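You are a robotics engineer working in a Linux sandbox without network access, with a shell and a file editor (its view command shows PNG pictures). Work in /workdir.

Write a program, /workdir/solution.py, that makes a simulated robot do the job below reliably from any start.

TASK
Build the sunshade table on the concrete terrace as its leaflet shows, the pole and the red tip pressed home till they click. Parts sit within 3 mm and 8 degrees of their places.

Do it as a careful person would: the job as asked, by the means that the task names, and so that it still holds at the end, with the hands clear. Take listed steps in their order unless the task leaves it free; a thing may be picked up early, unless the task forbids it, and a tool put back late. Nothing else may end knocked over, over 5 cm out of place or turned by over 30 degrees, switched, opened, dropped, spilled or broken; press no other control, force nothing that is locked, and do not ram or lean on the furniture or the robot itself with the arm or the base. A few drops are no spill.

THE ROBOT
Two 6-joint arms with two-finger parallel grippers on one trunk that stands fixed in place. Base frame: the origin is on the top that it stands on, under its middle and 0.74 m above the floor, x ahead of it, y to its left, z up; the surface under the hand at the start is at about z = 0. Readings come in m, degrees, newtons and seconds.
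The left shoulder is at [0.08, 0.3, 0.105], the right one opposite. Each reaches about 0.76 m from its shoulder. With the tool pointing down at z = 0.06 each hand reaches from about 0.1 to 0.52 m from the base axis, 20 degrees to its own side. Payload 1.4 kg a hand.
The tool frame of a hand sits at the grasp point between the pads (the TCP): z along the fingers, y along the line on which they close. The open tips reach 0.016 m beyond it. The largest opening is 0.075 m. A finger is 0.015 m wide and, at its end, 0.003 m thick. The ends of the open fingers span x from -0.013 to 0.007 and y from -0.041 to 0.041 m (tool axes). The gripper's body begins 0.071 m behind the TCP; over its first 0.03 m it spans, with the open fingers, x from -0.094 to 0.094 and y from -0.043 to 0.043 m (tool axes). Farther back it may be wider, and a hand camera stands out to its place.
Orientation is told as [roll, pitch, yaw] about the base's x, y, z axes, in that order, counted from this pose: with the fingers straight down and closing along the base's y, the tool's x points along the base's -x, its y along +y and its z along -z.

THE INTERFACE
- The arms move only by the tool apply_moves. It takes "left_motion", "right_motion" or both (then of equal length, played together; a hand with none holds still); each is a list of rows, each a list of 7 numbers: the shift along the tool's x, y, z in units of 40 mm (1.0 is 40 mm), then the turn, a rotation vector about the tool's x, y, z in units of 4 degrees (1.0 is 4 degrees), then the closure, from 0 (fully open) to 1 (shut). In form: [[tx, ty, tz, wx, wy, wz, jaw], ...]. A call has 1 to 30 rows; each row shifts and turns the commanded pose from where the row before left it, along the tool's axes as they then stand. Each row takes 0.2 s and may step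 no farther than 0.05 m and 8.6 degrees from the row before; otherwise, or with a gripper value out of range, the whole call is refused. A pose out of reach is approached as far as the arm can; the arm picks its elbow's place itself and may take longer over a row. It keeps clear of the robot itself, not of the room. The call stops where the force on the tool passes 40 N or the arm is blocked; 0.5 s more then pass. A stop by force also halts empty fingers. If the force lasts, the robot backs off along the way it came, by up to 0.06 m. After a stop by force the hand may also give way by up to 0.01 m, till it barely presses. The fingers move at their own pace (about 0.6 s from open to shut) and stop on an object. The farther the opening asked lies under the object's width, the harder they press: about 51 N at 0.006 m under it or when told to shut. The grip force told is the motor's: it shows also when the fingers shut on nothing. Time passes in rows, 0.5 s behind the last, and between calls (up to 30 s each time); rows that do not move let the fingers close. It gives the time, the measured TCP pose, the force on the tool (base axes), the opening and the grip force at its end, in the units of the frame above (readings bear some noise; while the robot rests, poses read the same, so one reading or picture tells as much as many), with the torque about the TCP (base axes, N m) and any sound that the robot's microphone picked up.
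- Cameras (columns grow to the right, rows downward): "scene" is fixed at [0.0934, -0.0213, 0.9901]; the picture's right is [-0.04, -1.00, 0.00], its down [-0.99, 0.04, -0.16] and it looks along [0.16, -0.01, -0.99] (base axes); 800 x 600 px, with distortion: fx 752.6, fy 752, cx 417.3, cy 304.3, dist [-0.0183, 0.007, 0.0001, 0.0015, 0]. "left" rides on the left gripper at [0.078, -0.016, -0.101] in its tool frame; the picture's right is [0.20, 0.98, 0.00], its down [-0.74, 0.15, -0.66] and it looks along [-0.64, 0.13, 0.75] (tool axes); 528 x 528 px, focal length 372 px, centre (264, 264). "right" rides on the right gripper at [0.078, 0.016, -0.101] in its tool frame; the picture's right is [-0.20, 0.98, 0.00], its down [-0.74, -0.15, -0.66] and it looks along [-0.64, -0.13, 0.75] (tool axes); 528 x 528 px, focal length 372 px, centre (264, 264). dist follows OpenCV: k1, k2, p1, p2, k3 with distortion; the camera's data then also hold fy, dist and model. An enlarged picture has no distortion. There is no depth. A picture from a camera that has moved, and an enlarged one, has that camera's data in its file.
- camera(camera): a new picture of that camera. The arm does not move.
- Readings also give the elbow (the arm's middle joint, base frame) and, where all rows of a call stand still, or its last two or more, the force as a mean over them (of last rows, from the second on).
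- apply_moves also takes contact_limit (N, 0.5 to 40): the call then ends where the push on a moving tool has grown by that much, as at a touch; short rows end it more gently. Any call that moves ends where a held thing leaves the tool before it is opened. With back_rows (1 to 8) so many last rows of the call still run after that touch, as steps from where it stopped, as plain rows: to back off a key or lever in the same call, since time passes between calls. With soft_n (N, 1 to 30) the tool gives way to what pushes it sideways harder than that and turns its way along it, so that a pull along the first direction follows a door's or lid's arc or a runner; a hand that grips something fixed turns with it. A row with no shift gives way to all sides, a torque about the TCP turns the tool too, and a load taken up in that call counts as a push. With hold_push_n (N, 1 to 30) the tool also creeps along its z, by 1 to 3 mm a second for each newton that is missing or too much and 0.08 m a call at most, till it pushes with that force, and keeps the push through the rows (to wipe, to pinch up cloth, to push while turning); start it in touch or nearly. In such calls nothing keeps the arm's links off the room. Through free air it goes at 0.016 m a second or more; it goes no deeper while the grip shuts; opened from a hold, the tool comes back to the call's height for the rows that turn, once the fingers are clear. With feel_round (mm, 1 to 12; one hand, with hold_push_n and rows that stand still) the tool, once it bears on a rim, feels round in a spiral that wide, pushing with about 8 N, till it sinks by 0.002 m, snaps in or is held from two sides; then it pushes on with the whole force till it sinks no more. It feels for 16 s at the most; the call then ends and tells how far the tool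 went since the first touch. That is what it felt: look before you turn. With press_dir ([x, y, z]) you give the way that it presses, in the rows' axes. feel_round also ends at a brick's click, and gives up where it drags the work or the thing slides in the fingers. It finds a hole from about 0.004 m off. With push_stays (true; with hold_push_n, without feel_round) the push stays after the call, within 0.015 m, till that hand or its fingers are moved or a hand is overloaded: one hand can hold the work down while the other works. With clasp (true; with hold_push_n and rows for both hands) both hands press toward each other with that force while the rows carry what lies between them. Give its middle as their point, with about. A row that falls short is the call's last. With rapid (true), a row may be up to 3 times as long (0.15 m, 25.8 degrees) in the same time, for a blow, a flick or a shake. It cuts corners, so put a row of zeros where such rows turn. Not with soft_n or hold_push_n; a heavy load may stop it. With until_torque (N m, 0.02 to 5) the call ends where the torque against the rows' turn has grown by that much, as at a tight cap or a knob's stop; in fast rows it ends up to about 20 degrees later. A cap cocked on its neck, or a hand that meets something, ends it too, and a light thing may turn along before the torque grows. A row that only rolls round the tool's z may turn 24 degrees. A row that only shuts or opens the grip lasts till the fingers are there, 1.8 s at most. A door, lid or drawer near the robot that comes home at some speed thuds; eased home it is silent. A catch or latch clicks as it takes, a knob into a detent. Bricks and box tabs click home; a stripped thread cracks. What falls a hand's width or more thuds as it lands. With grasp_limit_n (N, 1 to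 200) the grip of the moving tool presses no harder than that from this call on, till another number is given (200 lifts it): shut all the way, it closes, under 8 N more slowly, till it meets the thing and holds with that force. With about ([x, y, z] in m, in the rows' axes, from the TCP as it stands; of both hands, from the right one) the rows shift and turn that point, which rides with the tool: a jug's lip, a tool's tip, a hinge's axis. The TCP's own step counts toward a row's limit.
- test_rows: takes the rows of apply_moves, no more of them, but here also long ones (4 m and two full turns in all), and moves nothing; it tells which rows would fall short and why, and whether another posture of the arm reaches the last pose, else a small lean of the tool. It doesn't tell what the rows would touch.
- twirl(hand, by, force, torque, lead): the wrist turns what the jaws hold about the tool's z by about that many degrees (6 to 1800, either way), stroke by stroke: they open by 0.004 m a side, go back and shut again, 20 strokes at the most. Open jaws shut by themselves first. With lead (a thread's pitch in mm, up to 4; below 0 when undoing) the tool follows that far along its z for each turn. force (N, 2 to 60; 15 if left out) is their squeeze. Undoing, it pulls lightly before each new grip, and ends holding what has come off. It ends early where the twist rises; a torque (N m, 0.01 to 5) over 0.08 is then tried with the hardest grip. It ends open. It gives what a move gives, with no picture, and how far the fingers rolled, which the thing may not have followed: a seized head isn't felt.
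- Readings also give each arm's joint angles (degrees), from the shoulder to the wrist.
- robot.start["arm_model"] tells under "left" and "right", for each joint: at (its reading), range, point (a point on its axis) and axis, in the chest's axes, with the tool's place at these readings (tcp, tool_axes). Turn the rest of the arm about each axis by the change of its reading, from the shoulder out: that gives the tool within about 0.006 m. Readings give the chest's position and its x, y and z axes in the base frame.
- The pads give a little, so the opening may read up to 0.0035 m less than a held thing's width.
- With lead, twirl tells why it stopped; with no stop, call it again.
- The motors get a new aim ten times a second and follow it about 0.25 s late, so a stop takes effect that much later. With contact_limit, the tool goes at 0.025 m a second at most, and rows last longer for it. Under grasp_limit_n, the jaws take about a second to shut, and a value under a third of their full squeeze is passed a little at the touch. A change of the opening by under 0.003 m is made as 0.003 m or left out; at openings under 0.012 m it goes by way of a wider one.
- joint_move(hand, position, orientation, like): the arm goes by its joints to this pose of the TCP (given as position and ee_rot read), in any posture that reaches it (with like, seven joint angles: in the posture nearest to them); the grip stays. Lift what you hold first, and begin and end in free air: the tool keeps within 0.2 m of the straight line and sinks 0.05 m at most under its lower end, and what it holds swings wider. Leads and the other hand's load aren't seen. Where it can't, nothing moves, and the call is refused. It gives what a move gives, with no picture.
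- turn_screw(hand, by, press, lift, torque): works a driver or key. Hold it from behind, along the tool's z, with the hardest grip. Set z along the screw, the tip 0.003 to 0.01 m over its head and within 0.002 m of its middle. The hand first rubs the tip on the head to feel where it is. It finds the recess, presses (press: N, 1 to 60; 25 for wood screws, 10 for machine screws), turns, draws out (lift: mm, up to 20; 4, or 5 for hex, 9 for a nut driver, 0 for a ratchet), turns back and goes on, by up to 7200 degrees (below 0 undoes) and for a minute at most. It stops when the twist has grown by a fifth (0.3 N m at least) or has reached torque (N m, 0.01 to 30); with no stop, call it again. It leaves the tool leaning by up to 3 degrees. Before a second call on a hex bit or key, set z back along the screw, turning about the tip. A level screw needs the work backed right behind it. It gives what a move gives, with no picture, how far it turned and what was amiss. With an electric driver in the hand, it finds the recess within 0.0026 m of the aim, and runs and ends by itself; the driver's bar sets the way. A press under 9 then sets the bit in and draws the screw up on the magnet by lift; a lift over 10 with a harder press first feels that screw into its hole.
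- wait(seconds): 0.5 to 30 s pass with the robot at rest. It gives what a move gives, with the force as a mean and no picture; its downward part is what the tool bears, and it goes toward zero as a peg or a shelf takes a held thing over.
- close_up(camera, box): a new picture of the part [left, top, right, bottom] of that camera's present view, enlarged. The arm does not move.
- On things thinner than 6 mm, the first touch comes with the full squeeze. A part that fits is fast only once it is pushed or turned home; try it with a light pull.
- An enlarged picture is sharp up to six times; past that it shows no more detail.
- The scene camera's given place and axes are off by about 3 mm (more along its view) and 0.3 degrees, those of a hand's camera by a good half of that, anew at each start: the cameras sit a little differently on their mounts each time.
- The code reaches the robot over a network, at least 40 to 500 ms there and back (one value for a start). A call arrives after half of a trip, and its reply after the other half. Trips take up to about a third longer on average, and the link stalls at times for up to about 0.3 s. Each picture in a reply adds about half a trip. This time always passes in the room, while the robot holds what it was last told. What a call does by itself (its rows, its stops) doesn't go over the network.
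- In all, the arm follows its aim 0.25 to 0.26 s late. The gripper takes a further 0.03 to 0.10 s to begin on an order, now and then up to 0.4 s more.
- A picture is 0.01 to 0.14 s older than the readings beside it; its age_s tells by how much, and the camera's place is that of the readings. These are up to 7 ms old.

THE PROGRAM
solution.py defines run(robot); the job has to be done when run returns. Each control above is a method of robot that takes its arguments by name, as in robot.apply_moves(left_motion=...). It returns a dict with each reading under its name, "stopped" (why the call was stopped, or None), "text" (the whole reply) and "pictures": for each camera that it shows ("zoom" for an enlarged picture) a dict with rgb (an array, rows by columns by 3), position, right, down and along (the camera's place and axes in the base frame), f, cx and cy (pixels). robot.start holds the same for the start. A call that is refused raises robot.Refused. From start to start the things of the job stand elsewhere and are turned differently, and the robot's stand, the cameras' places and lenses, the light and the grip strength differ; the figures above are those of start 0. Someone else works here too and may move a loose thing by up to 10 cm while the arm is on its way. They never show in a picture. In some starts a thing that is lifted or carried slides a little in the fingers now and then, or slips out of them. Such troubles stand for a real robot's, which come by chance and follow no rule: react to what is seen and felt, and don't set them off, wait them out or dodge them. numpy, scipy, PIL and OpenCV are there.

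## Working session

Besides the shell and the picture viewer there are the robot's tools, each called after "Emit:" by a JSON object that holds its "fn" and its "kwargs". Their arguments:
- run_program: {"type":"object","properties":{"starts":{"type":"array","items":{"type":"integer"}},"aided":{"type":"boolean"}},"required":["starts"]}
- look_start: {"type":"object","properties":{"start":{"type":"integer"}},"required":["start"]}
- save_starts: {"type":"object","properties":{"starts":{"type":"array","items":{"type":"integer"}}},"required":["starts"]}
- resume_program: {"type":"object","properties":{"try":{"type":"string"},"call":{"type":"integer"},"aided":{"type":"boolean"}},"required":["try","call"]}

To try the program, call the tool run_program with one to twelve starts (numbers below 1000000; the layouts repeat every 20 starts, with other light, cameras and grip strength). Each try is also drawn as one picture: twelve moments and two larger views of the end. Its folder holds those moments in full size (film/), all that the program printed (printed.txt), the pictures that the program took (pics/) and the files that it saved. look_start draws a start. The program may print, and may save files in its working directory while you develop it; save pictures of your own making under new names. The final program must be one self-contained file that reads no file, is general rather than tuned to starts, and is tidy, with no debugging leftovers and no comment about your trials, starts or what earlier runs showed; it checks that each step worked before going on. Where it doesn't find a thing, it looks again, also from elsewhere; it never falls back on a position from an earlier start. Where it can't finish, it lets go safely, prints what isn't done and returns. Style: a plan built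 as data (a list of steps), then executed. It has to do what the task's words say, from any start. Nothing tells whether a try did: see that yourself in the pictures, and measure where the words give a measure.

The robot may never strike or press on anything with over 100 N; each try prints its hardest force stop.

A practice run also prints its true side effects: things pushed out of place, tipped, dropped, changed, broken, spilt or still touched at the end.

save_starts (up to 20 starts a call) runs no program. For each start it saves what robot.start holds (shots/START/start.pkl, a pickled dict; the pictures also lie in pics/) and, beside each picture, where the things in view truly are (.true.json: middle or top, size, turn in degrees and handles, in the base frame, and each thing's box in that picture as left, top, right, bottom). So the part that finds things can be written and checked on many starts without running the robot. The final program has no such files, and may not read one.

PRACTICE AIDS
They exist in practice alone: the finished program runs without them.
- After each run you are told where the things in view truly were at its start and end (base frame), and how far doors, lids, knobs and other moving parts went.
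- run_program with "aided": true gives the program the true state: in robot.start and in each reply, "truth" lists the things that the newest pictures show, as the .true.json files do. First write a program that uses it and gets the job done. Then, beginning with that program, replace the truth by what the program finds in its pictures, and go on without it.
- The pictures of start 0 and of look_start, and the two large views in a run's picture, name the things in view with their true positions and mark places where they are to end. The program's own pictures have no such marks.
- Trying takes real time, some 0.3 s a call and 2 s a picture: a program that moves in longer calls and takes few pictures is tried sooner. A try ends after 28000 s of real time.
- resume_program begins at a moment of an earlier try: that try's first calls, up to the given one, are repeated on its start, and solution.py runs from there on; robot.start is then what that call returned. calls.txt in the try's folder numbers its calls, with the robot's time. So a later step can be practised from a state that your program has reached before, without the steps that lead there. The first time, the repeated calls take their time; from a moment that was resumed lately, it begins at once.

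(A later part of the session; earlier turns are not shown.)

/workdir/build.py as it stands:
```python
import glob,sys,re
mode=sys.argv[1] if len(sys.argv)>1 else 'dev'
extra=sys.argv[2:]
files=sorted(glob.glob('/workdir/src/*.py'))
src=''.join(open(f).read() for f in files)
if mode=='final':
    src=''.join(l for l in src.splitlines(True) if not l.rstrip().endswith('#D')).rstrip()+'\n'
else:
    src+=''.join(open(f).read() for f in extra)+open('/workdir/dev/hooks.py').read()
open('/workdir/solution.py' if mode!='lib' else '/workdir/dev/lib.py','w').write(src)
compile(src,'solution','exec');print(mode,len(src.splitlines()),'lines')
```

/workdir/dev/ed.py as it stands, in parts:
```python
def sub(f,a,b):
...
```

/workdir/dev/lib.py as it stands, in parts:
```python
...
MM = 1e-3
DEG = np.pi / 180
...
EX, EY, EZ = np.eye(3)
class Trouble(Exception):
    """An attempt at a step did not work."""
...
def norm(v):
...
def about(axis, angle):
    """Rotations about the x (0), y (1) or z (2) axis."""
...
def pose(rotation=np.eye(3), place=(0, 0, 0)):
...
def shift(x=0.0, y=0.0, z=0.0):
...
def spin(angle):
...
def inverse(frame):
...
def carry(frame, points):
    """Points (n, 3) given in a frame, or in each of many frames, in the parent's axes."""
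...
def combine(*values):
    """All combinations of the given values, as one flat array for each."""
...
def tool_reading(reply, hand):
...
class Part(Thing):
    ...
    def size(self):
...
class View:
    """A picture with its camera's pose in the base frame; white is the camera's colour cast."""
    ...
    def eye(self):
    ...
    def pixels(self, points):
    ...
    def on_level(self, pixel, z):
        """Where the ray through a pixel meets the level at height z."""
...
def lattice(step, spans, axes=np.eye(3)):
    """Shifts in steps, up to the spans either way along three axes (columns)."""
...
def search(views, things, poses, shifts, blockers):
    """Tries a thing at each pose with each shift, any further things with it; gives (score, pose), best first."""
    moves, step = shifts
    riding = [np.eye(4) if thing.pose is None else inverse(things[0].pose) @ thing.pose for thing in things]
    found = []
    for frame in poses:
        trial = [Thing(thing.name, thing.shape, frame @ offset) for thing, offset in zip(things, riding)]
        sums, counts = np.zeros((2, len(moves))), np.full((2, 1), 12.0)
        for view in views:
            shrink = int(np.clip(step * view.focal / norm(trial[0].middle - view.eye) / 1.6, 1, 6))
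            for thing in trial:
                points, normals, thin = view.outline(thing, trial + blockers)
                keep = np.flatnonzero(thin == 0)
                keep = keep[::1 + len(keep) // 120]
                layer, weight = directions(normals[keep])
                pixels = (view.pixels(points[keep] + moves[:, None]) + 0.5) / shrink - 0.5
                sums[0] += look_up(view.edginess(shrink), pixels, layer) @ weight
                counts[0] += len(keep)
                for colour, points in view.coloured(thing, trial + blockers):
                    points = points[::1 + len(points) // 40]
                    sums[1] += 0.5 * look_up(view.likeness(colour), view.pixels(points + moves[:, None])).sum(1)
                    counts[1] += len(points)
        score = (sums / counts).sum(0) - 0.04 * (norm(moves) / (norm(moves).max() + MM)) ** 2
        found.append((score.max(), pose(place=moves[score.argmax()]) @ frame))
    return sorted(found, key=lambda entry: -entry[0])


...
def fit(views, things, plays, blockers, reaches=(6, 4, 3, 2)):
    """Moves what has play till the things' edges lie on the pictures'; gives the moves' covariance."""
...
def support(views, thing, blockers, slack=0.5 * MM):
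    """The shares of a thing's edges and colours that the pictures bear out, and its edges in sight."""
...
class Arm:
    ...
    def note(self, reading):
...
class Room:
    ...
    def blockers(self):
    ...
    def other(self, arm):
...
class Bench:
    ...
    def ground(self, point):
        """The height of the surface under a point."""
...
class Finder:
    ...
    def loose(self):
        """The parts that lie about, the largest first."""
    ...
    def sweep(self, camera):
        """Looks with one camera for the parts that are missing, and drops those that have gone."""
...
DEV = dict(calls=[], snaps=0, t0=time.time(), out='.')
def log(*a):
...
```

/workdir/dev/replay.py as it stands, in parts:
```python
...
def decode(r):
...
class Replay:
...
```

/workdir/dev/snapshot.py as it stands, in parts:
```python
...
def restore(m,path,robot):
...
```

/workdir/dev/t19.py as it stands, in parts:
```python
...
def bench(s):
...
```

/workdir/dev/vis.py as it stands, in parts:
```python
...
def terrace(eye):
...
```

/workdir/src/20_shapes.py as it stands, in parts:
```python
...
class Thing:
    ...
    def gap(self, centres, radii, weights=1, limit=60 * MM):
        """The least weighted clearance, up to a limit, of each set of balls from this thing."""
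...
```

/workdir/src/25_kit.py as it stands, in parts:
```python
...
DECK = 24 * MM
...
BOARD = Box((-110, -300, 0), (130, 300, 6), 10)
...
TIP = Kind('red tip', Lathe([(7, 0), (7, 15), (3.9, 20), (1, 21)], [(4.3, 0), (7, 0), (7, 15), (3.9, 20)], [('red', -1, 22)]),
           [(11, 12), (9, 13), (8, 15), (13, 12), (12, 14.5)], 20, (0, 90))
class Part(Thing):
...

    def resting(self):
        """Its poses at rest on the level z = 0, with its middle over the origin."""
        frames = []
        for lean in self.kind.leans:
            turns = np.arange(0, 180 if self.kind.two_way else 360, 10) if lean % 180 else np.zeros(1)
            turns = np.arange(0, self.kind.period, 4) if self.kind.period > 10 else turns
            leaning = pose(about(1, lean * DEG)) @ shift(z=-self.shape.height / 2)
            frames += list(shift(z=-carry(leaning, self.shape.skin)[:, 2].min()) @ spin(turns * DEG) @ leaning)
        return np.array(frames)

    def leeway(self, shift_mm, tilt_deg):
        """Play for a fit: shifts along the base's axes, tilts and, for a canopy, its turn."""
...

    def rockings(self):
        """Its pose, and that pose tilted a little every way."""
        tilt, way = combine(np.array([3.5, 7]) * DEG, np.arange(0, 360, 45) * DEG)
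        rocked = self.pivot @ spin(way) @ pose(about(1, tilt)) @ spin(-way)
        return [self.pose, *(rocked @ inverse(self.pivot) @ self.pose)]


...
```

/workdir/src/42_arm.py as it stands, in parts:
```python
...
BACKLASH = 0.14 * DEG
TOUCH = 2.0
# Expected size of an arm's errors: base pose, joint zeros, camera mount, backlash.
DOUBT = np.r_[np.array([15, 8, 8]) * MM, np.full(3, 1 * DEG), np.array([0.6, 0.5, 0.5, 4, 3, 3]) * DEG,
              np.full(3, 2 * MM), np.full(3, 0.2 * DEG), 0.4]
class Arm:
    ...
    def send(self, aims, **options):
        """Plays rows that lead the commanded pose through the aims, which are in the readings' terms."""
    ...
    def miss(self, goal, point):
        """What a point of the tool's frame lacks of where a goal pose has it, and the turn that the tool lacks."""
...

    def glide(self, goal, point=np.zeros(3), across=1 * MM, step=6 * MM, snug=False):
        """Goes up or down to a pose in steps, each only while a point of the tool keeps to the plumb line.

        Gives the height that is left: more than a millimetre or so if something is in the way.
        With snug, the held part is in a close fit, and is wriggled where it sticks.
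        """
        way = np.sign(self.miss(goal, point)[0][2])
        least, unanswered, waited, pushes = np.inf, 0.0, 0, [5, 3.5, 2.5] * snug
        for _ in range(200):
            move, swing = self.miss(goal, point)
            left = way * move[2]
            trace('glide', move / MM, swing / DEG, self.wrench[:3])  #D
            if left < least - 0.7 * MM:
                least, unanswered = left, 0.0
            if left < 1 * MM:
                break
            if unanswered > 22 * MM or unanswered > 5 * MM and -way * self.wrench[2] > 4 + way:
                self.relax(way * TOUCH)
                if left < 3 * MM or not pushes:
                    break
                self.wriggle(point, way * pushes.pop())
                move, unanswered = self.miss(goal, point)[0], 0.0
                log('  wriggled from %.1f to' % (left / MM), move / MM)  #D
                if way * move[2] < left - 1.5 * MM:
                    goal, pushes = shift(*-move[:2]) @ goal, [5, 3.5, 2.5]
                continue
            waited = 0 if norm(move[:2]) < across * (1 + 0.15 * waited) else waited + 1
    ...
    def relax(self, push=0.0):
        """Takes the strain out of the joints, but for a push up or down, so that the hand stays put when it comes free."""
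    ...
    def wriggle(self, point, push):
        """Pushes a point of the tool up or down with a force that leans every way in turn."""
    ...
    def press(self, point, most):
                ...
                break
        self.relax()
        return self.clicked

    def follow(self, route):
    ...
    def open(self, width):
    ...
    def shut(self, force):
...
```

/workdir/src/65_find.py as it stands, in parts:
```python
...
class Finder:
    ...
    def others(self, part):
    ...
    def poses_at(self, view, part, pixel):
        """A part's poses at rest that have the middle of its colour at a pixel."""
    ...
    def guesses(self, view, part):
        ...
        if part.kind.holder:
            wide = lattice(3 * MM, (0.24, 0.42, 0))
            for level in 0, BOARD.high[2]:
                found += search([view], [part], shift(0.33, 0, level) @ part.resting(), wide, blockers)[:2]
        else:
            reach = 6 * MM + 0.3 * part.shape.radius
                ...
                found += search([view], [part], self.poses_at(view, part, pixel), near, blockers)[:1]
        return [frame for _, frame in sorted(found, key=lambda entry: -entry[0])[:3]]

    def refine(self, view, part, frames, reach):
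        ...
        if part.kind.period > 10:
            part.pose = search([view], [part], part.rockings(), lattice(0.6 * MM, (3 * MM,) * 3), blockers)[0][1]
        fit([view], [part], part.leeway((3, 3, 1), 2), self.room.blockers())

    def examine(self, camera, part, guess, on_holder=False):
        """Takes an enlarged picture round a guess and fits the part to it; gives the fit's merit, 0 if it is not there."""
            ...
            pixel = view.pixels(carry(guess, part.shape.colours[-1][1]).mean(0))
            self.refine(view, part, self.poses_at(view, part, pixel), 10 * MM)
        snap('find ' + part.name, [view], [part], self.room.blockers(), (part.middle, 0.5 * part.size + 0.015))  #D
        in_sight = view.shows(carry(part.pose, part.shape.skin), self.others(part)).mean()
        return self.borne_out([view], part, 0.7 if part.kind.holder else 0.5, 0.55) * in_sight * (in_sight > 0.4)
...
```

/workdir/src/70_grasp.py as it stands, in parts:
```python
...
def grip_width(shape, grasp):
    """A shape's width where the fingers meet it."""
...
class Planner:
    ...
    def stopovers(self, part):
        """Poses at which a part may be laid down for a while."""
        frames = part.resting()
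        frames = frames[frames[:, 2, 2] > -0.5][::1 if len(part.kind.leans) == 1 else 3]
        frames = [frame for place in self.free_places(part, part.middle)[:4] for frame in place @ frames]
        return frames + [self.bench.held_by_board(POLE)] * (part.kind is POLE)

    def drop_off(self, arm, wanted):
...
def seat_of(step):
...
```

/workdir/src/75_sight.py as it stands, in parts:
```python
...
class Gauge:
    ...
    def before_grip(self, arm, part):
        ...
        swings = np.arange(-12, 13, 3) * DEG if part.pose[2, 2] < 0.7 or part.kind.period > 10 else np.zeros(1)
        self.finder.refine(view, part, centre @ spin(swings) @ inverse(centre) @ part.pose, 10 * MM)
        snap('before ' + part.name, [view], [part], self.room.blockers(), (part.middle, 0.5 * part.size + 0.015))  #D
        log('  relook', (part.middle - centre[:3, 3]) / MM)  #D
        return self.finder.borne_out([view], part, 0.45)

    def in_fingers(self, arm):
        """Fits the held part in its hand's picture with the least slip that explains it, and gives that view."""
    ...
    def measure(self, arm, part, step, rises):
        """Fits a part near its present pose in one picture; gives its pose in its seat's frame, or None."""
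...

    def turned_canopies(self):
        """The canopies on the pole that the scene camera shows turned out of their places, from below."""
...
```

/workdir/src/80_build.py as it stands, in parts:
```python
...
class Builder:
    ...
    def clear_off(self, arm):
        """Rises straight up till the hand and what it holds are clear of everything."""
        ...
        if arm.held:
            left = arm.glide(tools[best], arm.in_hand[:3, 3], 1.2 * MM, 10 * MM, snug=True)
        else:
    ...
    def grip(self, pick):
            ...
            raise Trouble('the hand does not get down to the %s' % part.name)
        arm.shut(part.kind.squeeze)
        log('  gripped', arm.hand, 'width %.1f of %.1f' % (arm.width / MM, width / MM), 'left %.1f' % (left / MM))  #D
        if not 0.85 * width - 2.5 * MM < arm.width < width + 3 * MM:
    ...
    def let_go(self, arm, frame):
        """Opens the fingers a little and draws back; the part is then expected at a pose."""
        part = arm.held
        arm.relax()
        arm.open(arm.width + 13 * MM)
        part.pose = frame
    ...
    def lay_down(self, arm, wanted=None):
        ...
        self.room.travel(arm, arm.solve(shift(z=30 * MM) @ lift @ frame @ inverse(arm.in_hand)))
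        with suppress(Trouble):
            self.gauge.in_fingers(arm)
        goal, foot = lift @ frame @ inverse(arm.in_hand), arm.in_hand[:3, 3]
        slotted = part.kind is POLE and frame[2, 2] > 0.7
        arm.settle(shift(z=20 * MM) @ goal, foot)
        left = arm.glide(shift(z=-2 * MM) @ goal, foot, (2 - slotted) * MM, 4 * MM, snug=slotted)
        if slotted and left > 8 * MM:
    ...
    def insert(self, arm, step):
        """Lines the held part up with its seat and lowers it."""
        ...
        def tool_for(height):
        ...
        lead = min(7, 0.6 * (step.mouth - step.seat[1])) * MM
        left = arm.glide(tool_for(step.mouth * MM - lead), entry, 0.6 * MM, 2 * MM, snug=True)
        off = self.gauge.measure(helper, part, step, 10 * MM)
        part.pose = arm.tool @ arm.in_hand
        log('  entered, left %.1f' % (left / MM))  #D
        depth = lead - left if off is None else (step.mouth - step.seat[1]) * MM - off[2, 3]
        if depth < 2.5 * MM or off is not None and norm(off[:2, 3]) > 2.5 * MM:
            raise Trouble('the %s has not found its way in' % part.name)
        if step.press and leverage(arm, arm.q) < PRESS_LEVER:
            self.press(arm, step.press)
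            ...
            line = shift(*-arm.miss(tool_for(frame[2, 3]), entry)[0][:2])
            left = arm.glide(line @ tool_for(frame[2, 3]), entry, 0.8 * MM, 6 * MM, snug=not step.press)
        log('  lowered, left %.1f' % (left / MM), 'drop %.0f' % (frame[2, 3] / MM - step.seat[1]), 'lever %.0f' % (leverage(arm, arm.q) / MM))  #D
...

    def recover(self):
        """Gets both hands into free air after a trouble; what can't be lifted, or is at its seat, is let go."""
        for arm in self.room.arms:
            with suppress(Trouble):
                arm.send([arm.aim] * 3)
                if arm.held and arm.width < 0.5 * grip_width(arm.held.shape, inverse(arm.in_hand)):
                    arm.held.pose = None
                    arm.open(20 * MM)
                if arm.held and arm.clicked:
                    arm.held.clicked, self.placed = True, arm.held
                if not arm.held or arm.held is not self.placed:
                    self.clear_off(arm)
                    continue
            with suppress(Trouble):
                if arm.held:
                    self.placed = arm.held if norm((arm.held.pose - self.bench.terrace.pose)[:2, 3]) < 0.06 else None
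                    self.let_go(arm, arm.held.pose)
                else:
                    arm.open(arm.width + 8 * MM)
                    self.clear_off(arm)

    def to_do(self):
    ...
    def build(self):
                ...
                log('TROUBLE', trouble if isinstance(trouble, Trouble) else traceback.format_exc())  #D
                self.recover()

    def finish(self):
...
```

View /workdir/view/a.png

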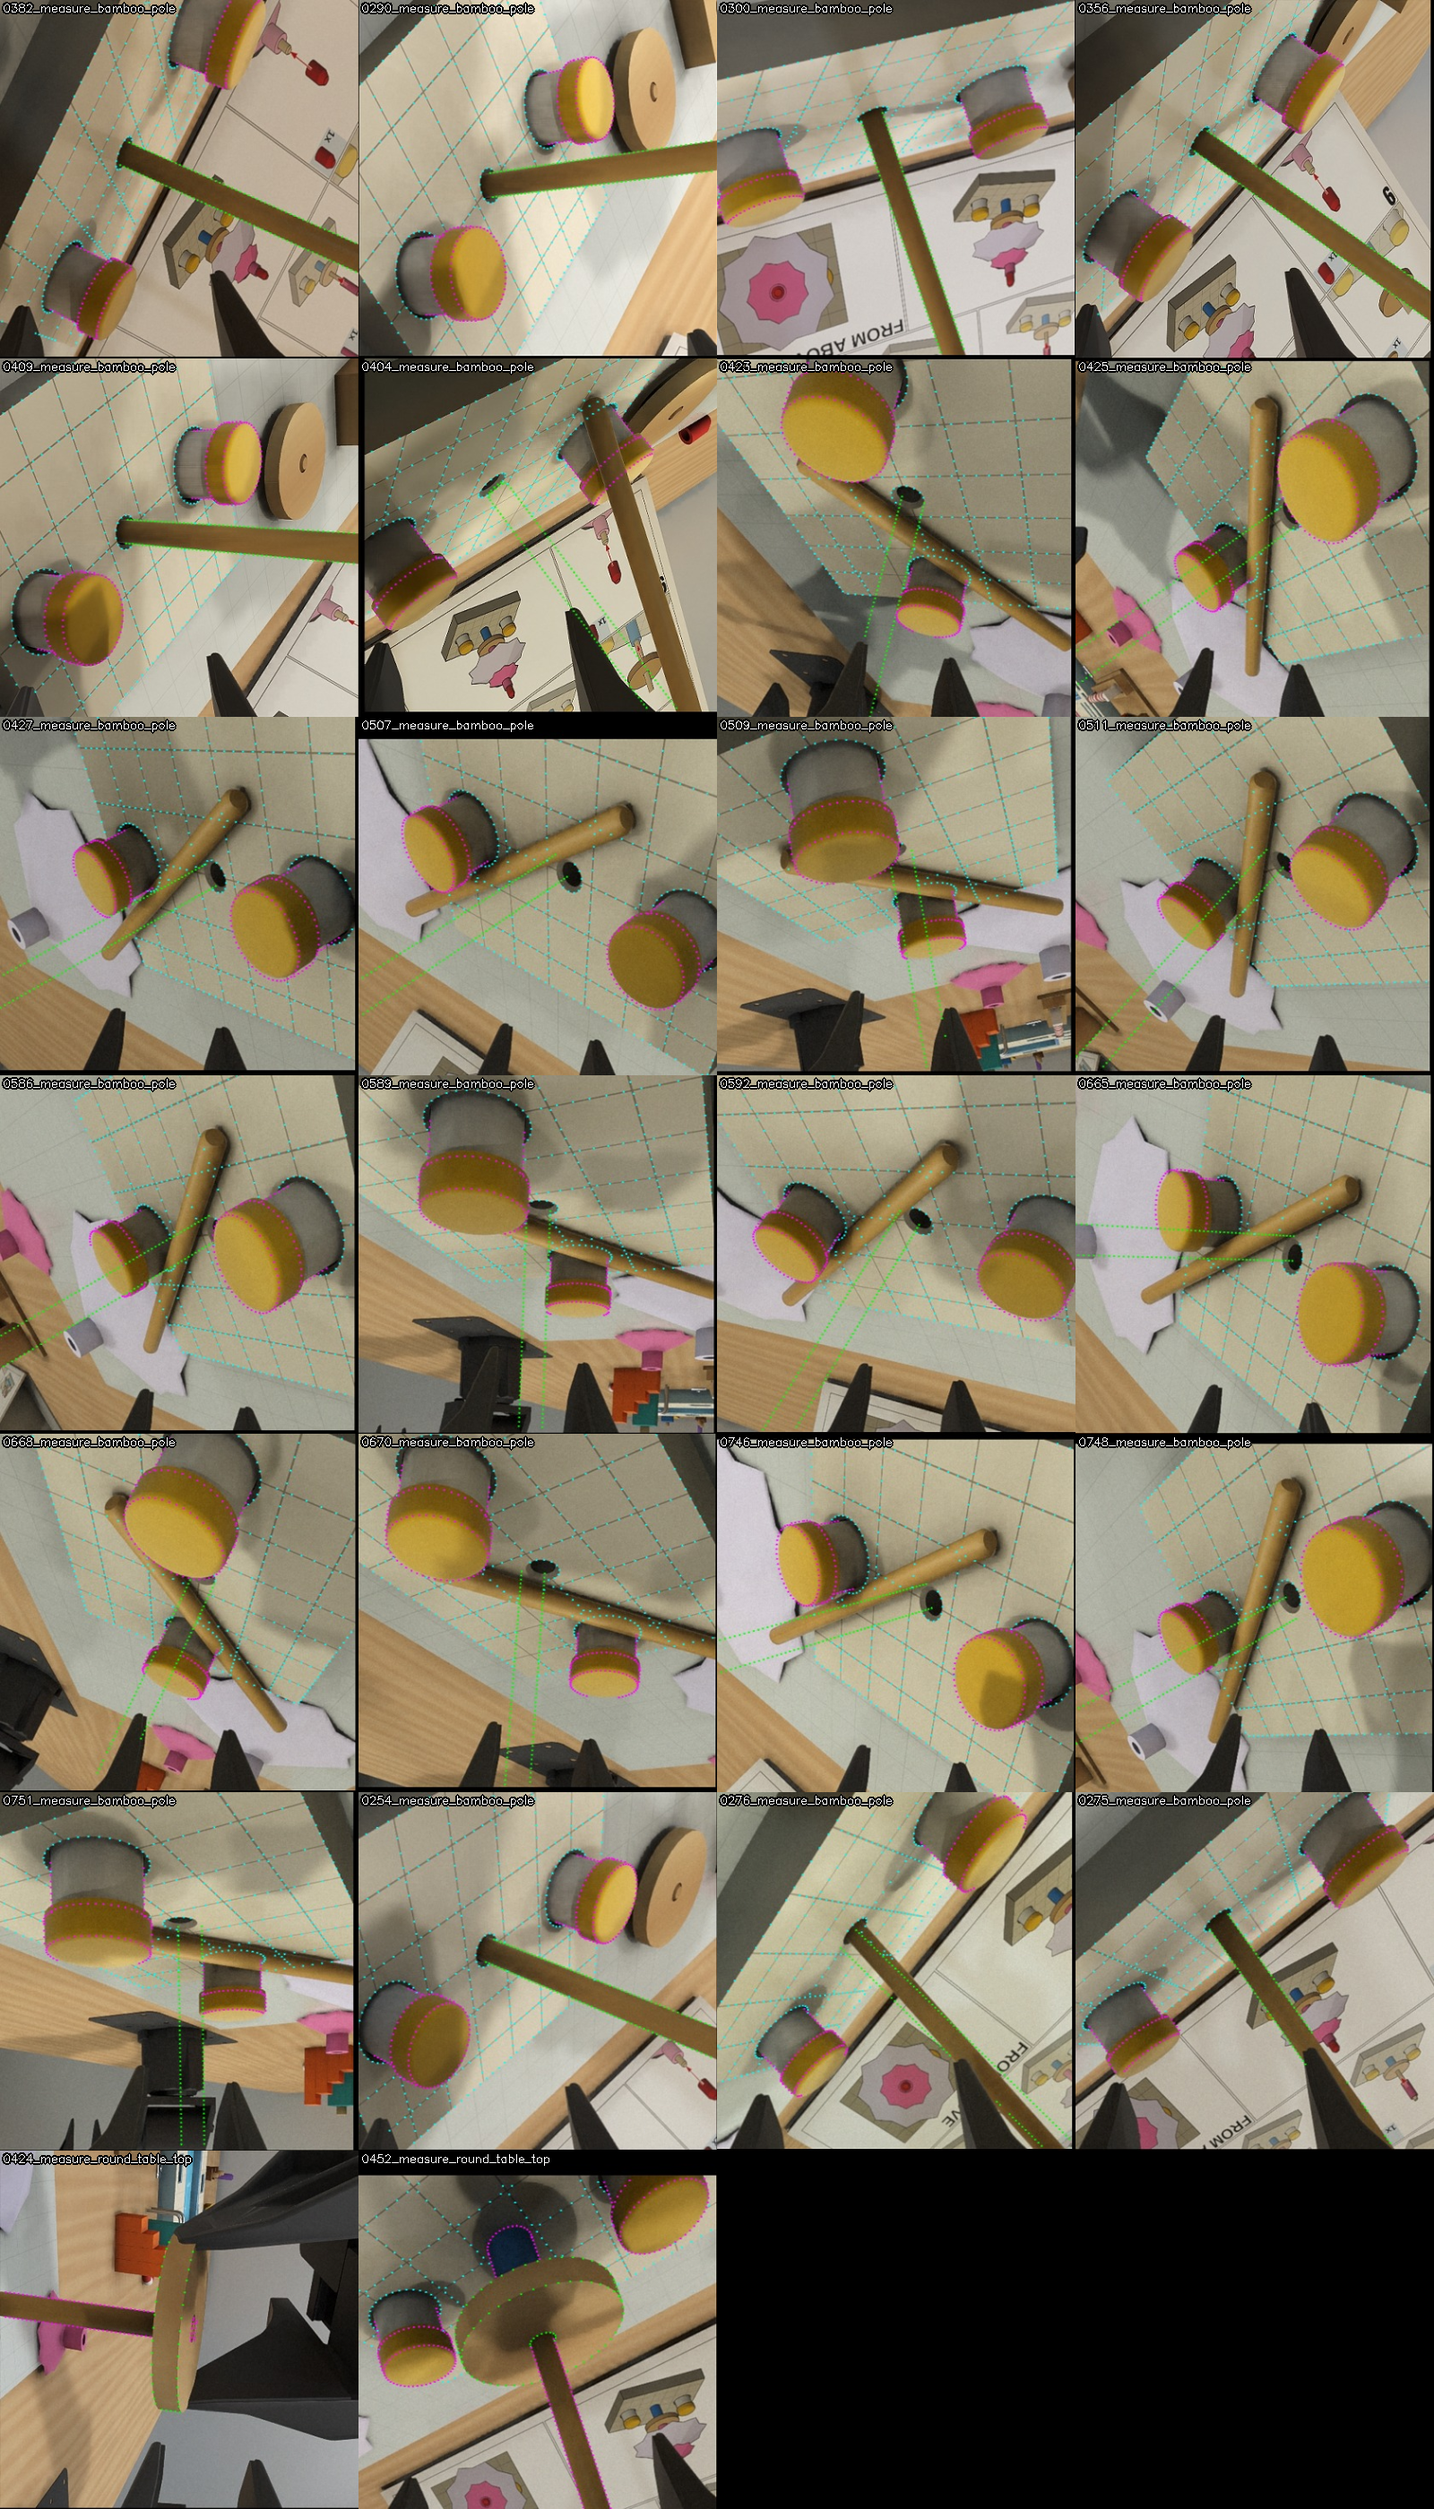

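```bash
cd /workdir; python3 build.py lib; python3 dev/t31.py; cat dev/t19.py | head -40; cat dev/replay.py; cat /tmp/a.txt /tmp/b.txt
```

```text
lib 2107 lines
[0.1 0.2 0. ] [-0.9 -0.3 -0. ] [array([0.1, 0.3, 0.1]), array([ 0.1, -0.3,  0.1])]
1 left 870 364 364 gap [ 0.3 -0.  -0.2 -3.9 -5.3] 0 [ -8.9  -3.  126.6  75.7   9.6 -25.5] [('board', 0), ('table', 3), ('red tip', 6)] up 0 up 0
1 right 870 89 74 gap [ -3.6  -4.9 -11.3 -12.2 -12.2] 0 [79.8 56.  32.1 75.5  9.3 61.4] [('board', 0), ('table', 2), ('red tip', 6), ('boom', -4), ('foot', 11)] up 0 up 0
0.5 left 1470 658 658 gap [ 0.3 -0.  -0.2 -2.2 -3.9] 0 [ -8.9  -3.  126.6  75.7   9.6 -25.5] [('board', 0), ('table', 3), ('red tip', 6)] up 0 up 0
0.5 right 1470 278 270 gap [-2.2 -3.6 -4.9 -5.  -5.4] 0 [75.6 49.2 47.  62.3 -3.4 59.1] [('board', 0), ('table', 0), ('red tip', 6), ('boom', 14)] up 0 up 0
0.15 left 6490 2643 2643 gap [ 0.3 -0.  -0.2 -2.2 -3.9] 0 [ -8.9  -3.  126.6  75.7   9.6 -25.5] [('board', 0), ('table', 3), ('red tip', 6)] up 0 up 0
0.15 right 6490 1239 1234 gap [-1.4 -2.2 -3.6 -4.9 -5. ] 0 [77.5 64.8 15.7 86.6  2.2 59.6] [('board', 0), ('table', 0), ('red tip', 6), ('boom', 8), ('foot', 17)] up 0 up 0
import sys;sys.path.insert(0,'dev')
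from lib import *
from show import *
import json,glob
def truth(s): return json.load(open(glob.glob(f'shots/{s}/pics/*scene*.true.json')[0]))['things']
S={'toy stool':STOOL,'short paper sleeve':SHORT_SLEEVE,'long paper sleeve':LONG_SLEEVE,'round table top':TABLE_TOP,'large canopy':LARGE_CANOPY,'small canopy':SMALL_CANOPY,'bamboo pole':POLE,'sunshade tip':TIP}
SC=pickle.load(open('dev/scene.pkl','rb'))
class Fake:
    def __init__(s,n): s.start=pickle.load(open(f'shots/{n}/start.pkl','rb'))
def bench(s):
    b=Bench(Fake(s));b.find_site();b.scene.white=np.median(b.whiten(b.scene),0);return b
if __name__=='__main__':
  stats={};poses={}
  for s in range(40):
    b=bench(s);v=b.scene;tr=truth(s);bl=b.room.blockers()
    ter=[t for t in tr if t['name']=='concrete terrace'][0];off=np.r_[b.terrace.pose[:2,3]-ter['centre'][:2],0]
    poses[s]=[]
    for t in tr:
        if t['name'] not in S: continue
        sh=S[t['name']];T=Thing(t['name'],sh)
        c=shift(*(t['centre']+off))@spin(np.arange(0,360,10)*DEG if t['tilt']>45 else np.arange(0,40,4)*DEG)@pose(about(1,(t['tilt'] if t['tilt']>45 else 0)*DEG))@shift(z=-sh.height/2)
        T.pose=search([v],[T],c,lattice(.001,(.004,.004,0)),bl)[0][1]
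        poses[s].append((t['name'],T.pose,t['tilt']))
        hsv=cv2.cvtColor((cv2.GaussianBlur(v.rgb,(0,0),.8)/(255*v.white)).astype('f4'),cv2.COLOR_RGB2HSV)
        for name,pts in v.coloured(T,bl+[T]):
            if len(pts)<15: continue
            px=v.pixels(pts);x,y=np.rint(px).astype(int).T;h=hsv[y,x].copy();h[:,0]=wrap(h[:,0]-COLOURS[name][0],360)+COLOURS[name][0]
            stats.setdefault((t['name'],name),[]).append(np.percentile(h,[30,50,80],axis=0))
    for nm,pts in (('board',carry(b.board.pose,np.transpose(combine(np.arange(-100,121,10)*MM,np.arange(-290,291,10)*MM,6*MM)))),('table',np.transpose(combine(np.arange(.12,.55,.02),np.arange(-.42,.42,.02),0.)))):
        x,y=v.pixels(pts[v.shows(pts+MM*EZ,bl)]).astype(int).T;h=hsv[y,x];stats.setdefault((nm,''),[]).append(np.percentile(h,[10,50,90],axis=0))
  for k,a in stats.items():
    a=np.array(a)*[1,100,100];print(k,len(a))
    for j,n in enumerate('HSV'): print('   ',n,'lo',np.percentile(a[:,0,j],[0,10,50]),'med',np.percentile(a[:,1,j],[0,50,100]),'hi',np.percentile(a[:,2,j],[50,90,100]))
  pickle.dump(poses,open('dev/poses.pkl','wb'))
"""replay.py RUN [extra.py]: runs the present source on a recorded try; goes on with ideal moves after its end"""
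import sys,pickle,subprocess,os,cv2,numpy as np
def load(run):
    f=open(run+'/rec.pkl','rb');st=pickle.load(f);calls=[]
    if isinstance(st,tuple): return st
    try:
        while 1: calls.append(pickle.load(f))
    except EOFError: return st,calls
def decode(r):
    r=dict(r);r['pictures']={c:dict(p,rgb=cv2.imdecode(p['rgb'],1)) for c,p in r['pictures'].items()};return r
class End(BaseException): pass
class Replay:
    class Refused(Exception): pass
    def __init__(s,run,stop=None): s.start,s.calls=load(run);s.i=0;s.stop=stop or len(s.calls)
    def __getattr__(s,name):
        def call(**k):
            if s.i>=s.stop: raise End('end of record')
            n,kk,r=s.calls[s.i]
            if n!=name or set(k)!=set(kk): raise End('diverged at %d: %s %s for %s %s'%(s.i,name,list(k),n,list(kk)))
            s.i+=1;return decode(r)
        return call
if __name__=='__main__':
    subprocess.run(['python3','/workdir/build.py','lib']+sys.argv[2:]);sys.path.insert(0,'/workdir/dev')
    import lib
    lib.DEV['out']='/workdir/view'
    rec=lib.Recorder(Replay(sys.argv[1]))
    try: lib.plain_run(rec)
    except End as e: print(e)
The sunshade table is built.
runs/021_start12 827
```

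```bash
cd /workdir; ls runs/021_start15/snap | sed -n '/0447/,$p' | head -30 | tr '\n' ' '; python3 dev/sheet.py 6 250 'runs/021_start15/snap/04[5-9]*find_round*' 'runs/021_start17/snap/0[01]*find_red*' ; cat dev/sheet.py; cat dev/show.py
```

```text
"""sheet.py cols size glob... -> view/a.png"""
import sys,glob,cv2,os;sys.path.insert(0,'/workdir/dev')
from show import *
n,size=int(sys.argv[1]),int(sys.argv[2]);ims=[]
for g in sys.argv[3:]:
    for f in sorted(glob.glob(g)):
        im=cv2.imread(f);h=im.shape[0]
        parts=[im[:,i:i+h] for i in range(0,im.shape[1],h)] if im.shape[1]%h==0 else [im]
        ims+=[label(cv2.resize(p,(size*p.shape[1]//h,size),interpolation=cv2.INTER_AREA),os.path.basename(f)[:-4]) for p in parts]
cv2.imwrite('/workdir/view/a.png',grid(ims,n))
import cv2,numpy as np
from plot import grid
def draw(v,things,blockers,k=1,crop=None,size=None,cols=((0,255,0),(255,0,255),(255,255,0),(0,0,255))):
    """overlay; crop=(centre point, half-size in m)"""
    o=np.zeros(2);w,h=v.size
    if crop is not None:
        c=v.pixels(crop[0]);r=crop[1]*v.focal/np.linalg.norm(crop[0]-v.eye);k=size/(2*r);o=c-r;w=h=size
    else: w,h=int(w*k),int(h*k);o=o-.5+.5/k
    im=cv2.warpAffine(v.rgb[...,::-1].copy(),np.array([[k,0,-o[0]*k],[0,k,-o[1]*k]]),(w,h),flags=cv2.INTER_CUBIC)
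    for i,t in enumerate(things):
        p,_,_=v.outline(t,blockers)
        for u in (v.pixels(p)-o)*k: cv2.circle(im,tuple(int(x) for x in np.round(u*16)),10,cols[i%len(cols)],-1,cv2.LINE_AA,4)
    return im
def label(im,s):
    cv2.putText(im,s,(3,13),0,.42,(0,0,0),3);cv2.putText(im,s,(3,13),0,.42,(255,255,255),1);return im
```

View /workdir/view/a.png

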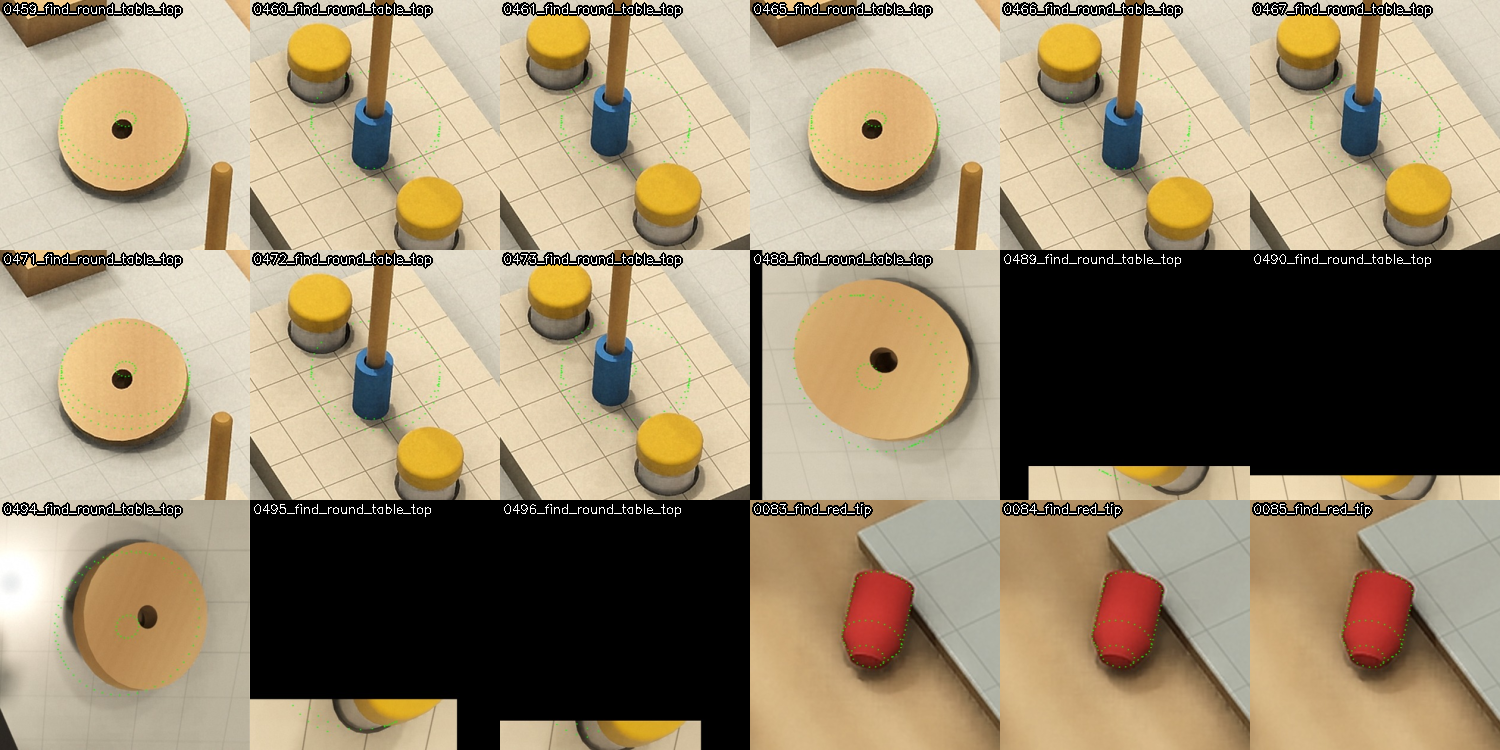

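```bash
cd /workdir; cat dev/ed.py; cat > /tmp/e13.py <<'EOF'
import sys;sys.path.insert(0,'/workdir/dev')
from ed import sub
A='src/42_arm.py';B='src/80_build.py';F='src/65_find.py';K='src/25_kit.py';G='src/70_grasp.py';S='src/75_sight.py'
# wriggles as a count
sub(A,"TOUCH = 2.0\n","TOUCH = 2.0\nWRIGGLES = 2.5, 3.5, 5\n")
sub(A,"step=6 * MM, snug=False):","step=6 * MM, wriggles=0):")
sub(A,"        With snug, the held part is in a close fit, and is wriggled where it sticks.\n","        A held part that sticks in a close fit is wriggled, up to so many times at one place.\n")
sub(A,"least, unanswered, waited, pushes = np.inf, 0.0, 0, [5, 3.5, 2.5] * snug","least, unanswered, waited, tried = np.inf, 0.0, 0, 0")
sub(A,"if left < 3 * MM or not pushes:","if left < 3 * MM or tried == wriggles:")
sub(A,"""                self.wriggle(point, way * pushes.pop())
                move, unanswered = self.miss(goal, point)[0], 0.0
""","""                self.wriggle(point, way * WRIGGLES[tried])
                move, unanswered, tried = self.miss(goal, point)[0], 0.0, tried + 1
""")
sub(A,"goal, pushes = shift(*-move[:2]) @ goal, [5, 3.5, 2.5]","goal, tried = shift(*-move[:2]) @ goal, 0")
sub(A,"""                break
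        self.relax()
        return self.clicked""","""                break
        self.relax(-TOUCH)
        return self.clicked""")
sub(B,"1.2 * MM, 10 * MM, snug=True)","1.2 * MM, 10 * MM, wriggles=3)")
sub(B,"4 * MM, snug=slotted)","4 * MM, wriggles=slotted)")
sub(B,"0.8 * MM, 6 * MM, snug=not step.press)","0.8 * MM, 6 * MM, wriggles=0 if step.press else 3)")
sub(B,"""        left = arm.glide(tool_for(step.mouth * MM - lead), entry, 0.6 * MM, 2 * MM, snug=True)
        off = self.gauge.measure(helper, part, step, 10 * MM)
        part.pose = arm.tool @ arm.in_hand
        log('  entered, left %.1f' % (left / MM))  #D
        depth = lead - left if off is None else (step.mouth - step.seat[1]) * MM - off[2, 3]
        if depth < 2.5 * MM or off is not None and norm(off[:2, 3]) > 2.5 * MM:
            raise Trouble('the %s has not found its way in' % part.name)
""","""        left = (  #D
        arm.glide(tool_for(step.mouth * MM - lead), entry, 0.6 * MM, 2 * MM, wriggles=1 if step.press else 2)
        )  #D
        log('  entered, left %.1f' % (left / MM))  #D
        self.gauge.check_entry(arm, step)
""")
sub(S,"""    def turned_canopies(self):""",'''    def check_entry(self, arm, step):
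        """Makes sure that the held part has entered its seat: by the other hand's camera, or else by its own."""
        part = arm.held
        off = self.measure(self.room.other(arm), part, step, 10 * MM)
        part.pose = arm.tool @ arm.in_hand
        if off is None:
            self.in_fingers(arm)
            off = inverse(self.bench.terrace.pose @ seat_of(step)) @ part.pose
            log('  by own camera', off[:3, 3] / MM)  #D
        if off[2, 3] > (step.mouth - step.seat[1] - 2) * MM or norm(off[:2, 3]) > 2.5 * MM:
            raise Trouble('the %s has not found its way in' % part.name)

    def turned_canopies(self):''')
sub(B,"""        part = arm.held
        arm.relax()
        arm.open(arm.width + 13 * MM)""","""        part = arm.held
        arm.relax(-TOUCH if part.kind is TIP else 0)
        arm.open(arm.width + 13 * MM)""")
sub(B,"""        arm.shut(part.kind.squeeze)
        log""","""        with suppress(Trouble):
            arm.shut(part.kind.squeeze)
        log""")
sub(B,'''    def recover(self):
        """Gets both hands into free air after a trouble; what can't be lifted, or is at its seat, is let go."""
        for arm in self.room.arms:
            with suppress(Trouble):
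                arm.send([arm.aim] * 3)
                if arm.held and arm.width < 0.5 * grip_width(arm.held.shape, inverse(arm.in_hand)):
                    arm.held.pose = None
                    arm.open(20 * MM)
                if arm.held and arm.clicked:
                    arm.held.clicked, self.placed = True, arm.held
                if not arm.held or arm.held is not self.placed:
                    self.clear_off(arm)
                    continue
            with suppress(Trouble):
                if arm.held:
                    self.placed = arm.held if norm((arm.held.pose - self.bench.terrace.pose)[:2, 3]) < 0.06 else None
                    self.let_go(arm, arm.held.pose)
                else:
                    arm.open(arm.width + 8 * MM)
                    self.clear_off(arm)
''','''    def free_hand(self, arm, step):
        """Gets a hand into free air after a trouble; a part that has clicked or is stuck is left where it is."""
        part = arm.held
        with suppress(Trouble):
            arm.send([arm.aim] * 3)
            if part and arm.width < 0.5 * grip_width(part.shape, inverse(arm.in_hand)):
                part.pose = None
                arm.open(20 * MM)
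            elif part and arm.clicked:
                part.clicked, self.placed = True, part
            if not arm.held or part is not self.placed:
                return self.clear_off(arm)
        if not arm.held:
            arm.open(arm.width + 8 * MM)
            return self.clear_off(arm)
        off = inverse(self.bench.terrace.pose @ seat_of(step)) @ part.pose
        entered = norm(off[:2, 3]) < 8 * MM and off[2, 3] < (step.mouth - step.seat[1]) * MM
        if entered or part is self.placed or part.lowest() < self.bench.ground(part.middle) + 15 * MM:
            self.placed = part if entered else self.placed
            self.let_go(arm, part.pose)
''')
sub(B,"                self.recover()\n","""                for arm in self.room.arms:
                    with suppress(Trouble):
                        self.free_hand(arm, step)
""")
# leaning parts
sub(K,'''    def resting(self):
        """Its poses at rest on the level z = 0, with its middle over the origin."""
        frames = []
        for lean in self.kind.leans:
            turns = np.arange(0, 180 if self.kind.two_way else 360, 10) if lean % 180 else np.zeros(1)
            turns = np.arange(0, self.kind.period, 4) if self.kind.period > 10 else turns
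            leaning = pose(about(1, lean * DEG)) @ shift(z=-self.shape.height / 2)
            frames += list(shift(z=-carry(leaning, self.shape.skin)[:, 2].min()) @ spin(turns * DEG) @ leaning)
        return np.array(frames)
''','''    def lowest(self, frames=None):
        """The height of its lowest point, at its own pose or at others."""
        return carry(self.pose if frames is None else frames, self.shape.skin)[..., 2].min(-1)

    def resting(self):
        """Its poses at rest on the level z = 0, with its middle over the origin."""
        frames = []
        for lean in self.kind.leans:
            period = (180 if self.kind.two_way else 360) if lean % 180 else self.kind.period
            turns = np.arange(0, period, 4 if self.size > 0.09 else 10) * DEG
            leaning = pose(about(1, lean * DEG)) @ shift(z=-self.shape.height / 2)
            frames += list(shift(z=-self.lowest(leaning)) @ spin(turns) @ leaning)
        return np.array(frames)
''')
sub(K,'''    def rockings(self):
        """Its pose, and that pose tilted a little every way."""
        tilt, way = combine(np.array([3.5, 7]) * DEG, np.arange(0, 360, 45) * DEG)
        rocked = self.pivot @ spin(way) @ pose(about(1, tilt)) @ spin(-way)
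        return [self.pose, *(rocked @ inverse(self.pivot) @ self.pose)]
''','''    def rockings(self, pivot, tilts):
        """Its pose, and that pose with its axis tilted every way about a point by each of some degrees."""
        tilt, way = combine(np.array(tilts) * DEG, np.arange(0, 360, 45) * DEG)
        hinge = pose(self.pose[:3, :3], pivot)
        return np.array([self.pose, *(hinge @ spin(way) @ pose(about(1, tilt)) @ spin(-way) @ inverse(hinge) @ self.pose)])
''')
sub(G,"        frames = frames[frames[:, 2, 2] > -0.5][::1 if len(part.kind.leans) == 1 else 3]\n","        frames = frames[frames[:, 2, 2] > -0.5][::1 + len(frames) // 14]\n")
sub(F,"part.rockings(), lattice","part.rockings(part.pose[:3, 3], (3.5, 7)), lattice")
sub(F,'''        frames = part.resting()
        centres = carry(frames, part.shape.colours[-1][1]).mean(1)
        levels = [z + self.bench.ground(view.on_level(pixel, z + 3 * MM)) for z in centres[:, 2]]
        return pose(place=np.array([view.on_level(pixel, z) for z in levels]) - centres) @ frames
''','''        found = []
        for frame in part.resting():
            centre = carry(frame, part.shape.colours[-1][1]).mean(0)
            levels = {self.bench.ground(view.on_level(pixel, centre[2] + z)) for z in (3 * MM, DECK)}
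            found += [pose(place=view.on_level(pixel, centre[2] + z) - centre) @ frame for z in levels]
        return found
''')
sub(F,'''            wide = lattice(3 * MM, (0.24, 0.42, 0))
            for level in 0, BOARD.high[2]:
                found += search([view], [part], shift(0.33, 0, level) @ part.resting(), wide, blockers)[:2]
''','''            for tile in shift(*combine((0.17, 0.33, 0.49), np.arange(-0.4, 0.41, 0.16), BOARD.high[2])):
                found += search([view], [part], tile @ part.resting(), lattice(3 * MM, (0.082, 0.082, 0)), [])[:1]
''')
sub(F,"key=lambda entry: -entry[0])[:3]]","key=lambda entry: -entry[0])[:4]]")
sub(F,'''    def examine(self, camera, part, guess, on_holder=False):''','''    def sunk(self, part, frame):
        """How deep a part at a pose would reach into the board or the terrace."""
        skin = carry(frame[None], part.shape.skin)
        return max(0, *(-slab.gap(skin, 0)[0] - 1 * MM for slab in (self.bench.board, self.bench.terrace)))

    def prop_up(self, view, part):
        """Tilts a part that doesn't look as if it lay flat, keeping its lowest point's level, if that fits better."""
        def merit():
            return support([view], part, self.room.blockers())[0] - self.sunk(part, part.pose) / (8 * MM)

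        def likelihood(entry):
            return entry[0] - (self.sunk(part, entry[1]) + 0.05 * carry(entry[1], middle)[0, 2]) / (30 * MM)

        flat, flat_merit, level, middle = part.pose, merit(), part.lowest(), part.shape.height / 2 * EZ[None]
        if flat_merit > 0.75:
            return
        for tilts, step in ((8, 16, 24, 32), 1.5 * MM), ((4, 8), 1 * MM), ((2, 4), 0.6 * MM), ((1, 2), 0.6 * MM):
            frames, ray = part.rockings(part.middle, tilts), view.eye - part.middle
            frames = pose(place=np.outer(level - part.lowest(frames), ray / ray[2])) @ frames
            found = search([view], [part], frames, lattice(step, (5 * step, 5 * step, 0)), self.others(part))
            part.pose = max(found, key=likelihood)[1]
        fit([view], [part], part.leeway((2, 2, 0.5), 1), self.room.blockers())
        log('  propped %.2f for %.2f' % (merit(), flat_merit), 'tilt %.1f' % (np.arccos(np.clip(part.pose[2, 2], -1, 1)) / DEG))  #D
        if merit() < flat_merit + 0.08:
            part.pose = flat

    def examine(self, camera, part, guess, on_holder=False):''')
sub(F,"""self.poses_at(view, part, pixel), 10 * MM)
""","""self.poses_at(view, part, pixel), 10 * MM)
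            self.prop_up(view, part)
""")
sub(S,"""inverse(centre) @ part.pose, 10 * MM)
""","""inverse(centre) @ part.pose, 10 * MM)
        if abs(part.lowest() - self.bench.ground(part.middle)) < 2.5 * MM:
            self.finder.prop_up(view, part)
""")
EOF
python3 /tmp/e13.py && python3 build.py lib; cat /tmp/a.txt /tmp/b.txt
```

```text
def sub(f,a,b):
    f='/workdir/src/'+f if '/' not in f else f
    s=open(f).read(); assert s.count(a)>=1,(f,a); open(f,'w').write(s.replace(a,b))
lib 2155 lines
red tip onto the pole: the red tip has not found its way in
red tip onto the pole: the red tip has not found its way in
red tip onto the pole: the red tip has not found its way in
red tip onto the pole: the red tip is not seen at its seat
red tip onto the pole: the red tip has not found its way in
The sunshade table is built.
runs/021_start18 1216
The sunshade table is built.
runs/021_start12 827
The sunshade table is built.
runs/021_start2 838
```

```bash
cd /workdir; cat > dev/t33.py <<'EOF'
"""survey on snapshots: close-ups are the recorded ones that cover the point, else cut from the whole picture"""
import sys,glob,os,time;sys.path.insert(0,'dev')
import lib,snapshot
from lib import *
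from replay import *
DEV['out']='view'
if not os.environ.get('SNAP'): lib.snap=lambda *a:None
def job(run,f,rp):
    i=int(os.path.basename(f)[:4]);b,_=snapshot.restore(lib,f,rp)
    j=next(k for k in range(i,len(rp.calls)) if rp.calls[k][0]=='camera' and rp.calls[k][1]['camera']=='scene')
    for k in range(i,j):
        if rp.calls[k][0]=='apply_moves':
            for a in b.room.arms: a.drift=np.eye(4);a.note(tool_reading(rp.calls[k][2],a.hand))
    DEV['calls'][:]=[(0,0,{})]*j+[rp.calls[j]];DEV['ter']=None
    zooms=[];k=j+1
    while rp.calls[k][0]=='close_up': zooms.append(rp.calls[k]);k+=1
    whole=decode(rp.calls[j][2])['pictures']['scene']
    def photo(robot,camera,w,point,span):
        if point is None: return whole
        px=w.pixels(point);half=max(w.size[0]/12,.5*span*w.focal/norm(point-w.eye))
        for z in zooms:
            l,t,r,bo=z[1]['box']
            if abs(px-[(l+r)/2,(t+bo)/2]).max()<.3*half and .7<(bo-t)/2/half<1.5: return decode(z[2])['pictures']['zoom']
        v=View(whole,w.pose);s=300/half;o=px-[half*4/3,half];print('      (cut)')
        return dict(rgb=cv2.warpAffine(v.rgb,np.array([[s,0,-o[0]*s],[0,s,-o[1]*s]]),(800,600),flags=cv2.INTER_CUBIC),f=v.focal*s,cx=(v.centre[0]-o[0])*s+.5,cy=(v.centre[1]-o[1])*s+.5)
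    lib.photograph=photo
    for p in b.finder.loose():
        if os.environ.get('LOSE','-') in p.name: p.pose=None
    t=time.time();print('==',run,i);b.finder.sweep(b.bench);print('%.0f s'%(time.time()-t))
for run in sys.argv[1:]:
    run,_,at=run.partition(':');rp=Replay(run)
    job(run,sorted(glob.glob(run+'/state/*%s_attempt.pkl'%at))[0],rp)
EOF
rm -rf view/snap; ls runs/021_start6/state | grep attempt | tr '\n' ' '; SNAP=1 python3 dev/t33.py runs/021_start15:0453 runs/021_start17 2>&1 | cut -c1-150
```

```text
0072_attempt.pkl 0153_attempt.pkl 0219_attempt.pkl 0505_attempt.pkl 0584_attempt.pkl 0663_attempt.pkl 0744_attempt.pkl 0756_attempt.pkl == runs/021_start15 453
[457] terrace [-0.1  0.   0. ] 0.0 deg 0.99 406
[457]   support round table top 0.26 0.96 101
[457]   propped 0.98 for 0.38 tilt 27.3
[457]   support round table top 0.98 0.93 95
[457]   at round table top [ 41.7 144.5  21.2] tilt 27.3 
4 s
== runs/021_start17 70
[72] terrace [-0.  0.  0.] -0.0 deg 0.99 490
[72]   propped 0.70 for 0.70 tilt 0.0
[72]   support large canopy 0.70 1.00 217
[72]   at large canopy [  48.6 -166.3   29.7] tilt 0.0 
[72]   propped 0.59 for 0.60 tilt 1.1
[72]   support small canopy 0.60 0.39 143
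[72]   MISSING small canopy
[72]   support round table top 1.00 0.98 101
[72]   at round table top [ 49.9 150.   15.1] tilt 0.1 
[72]   support stool 0.89 0.89 130
[72]   at stool [ -48.4 -102.3   24.6] tilt 1.1 
[72]   support stool 0.79 0.67 130
[72]   at stool [-146.9   42.8   13.2] tilt 84.5 
[72]   support short blue sleeve 1.00 0.94 110
[72]   at short blue sleeve [-95.  120.2  21. ] tilt 0.1 
[72]   propped 0.41 for 0.25 tilt 80.4
[72]   support long pink sleeve 0.41 1.00 44
[72]   propped 0.43 for 0.26 tilt 81.1
[72]   support long pink sleeve 0.43 1.00 45
[72]   propped 0.33 for 0.45 tilt 101.9
[72]   support long pink sleeve 0.45 1.00 52
[72]   propped 0.31 for 0.41 tilt 90.7
[72]   support long pink sleeve 0.41 0.92 54
[72]   MISSING long pink sleeve
[72]   propped 0.81 for 0.60 tilt 105.3
[72]   support red tip 0.81 0.97 77
[72]   at red tip [-120.7  270.5    7.5] tilt 105.3 
[72]   support bamboo pole 0.90 0.95 202
[72]   at bamboo pole [ 55.1 242.2  83.4] tilt 0.3 
26 s
```

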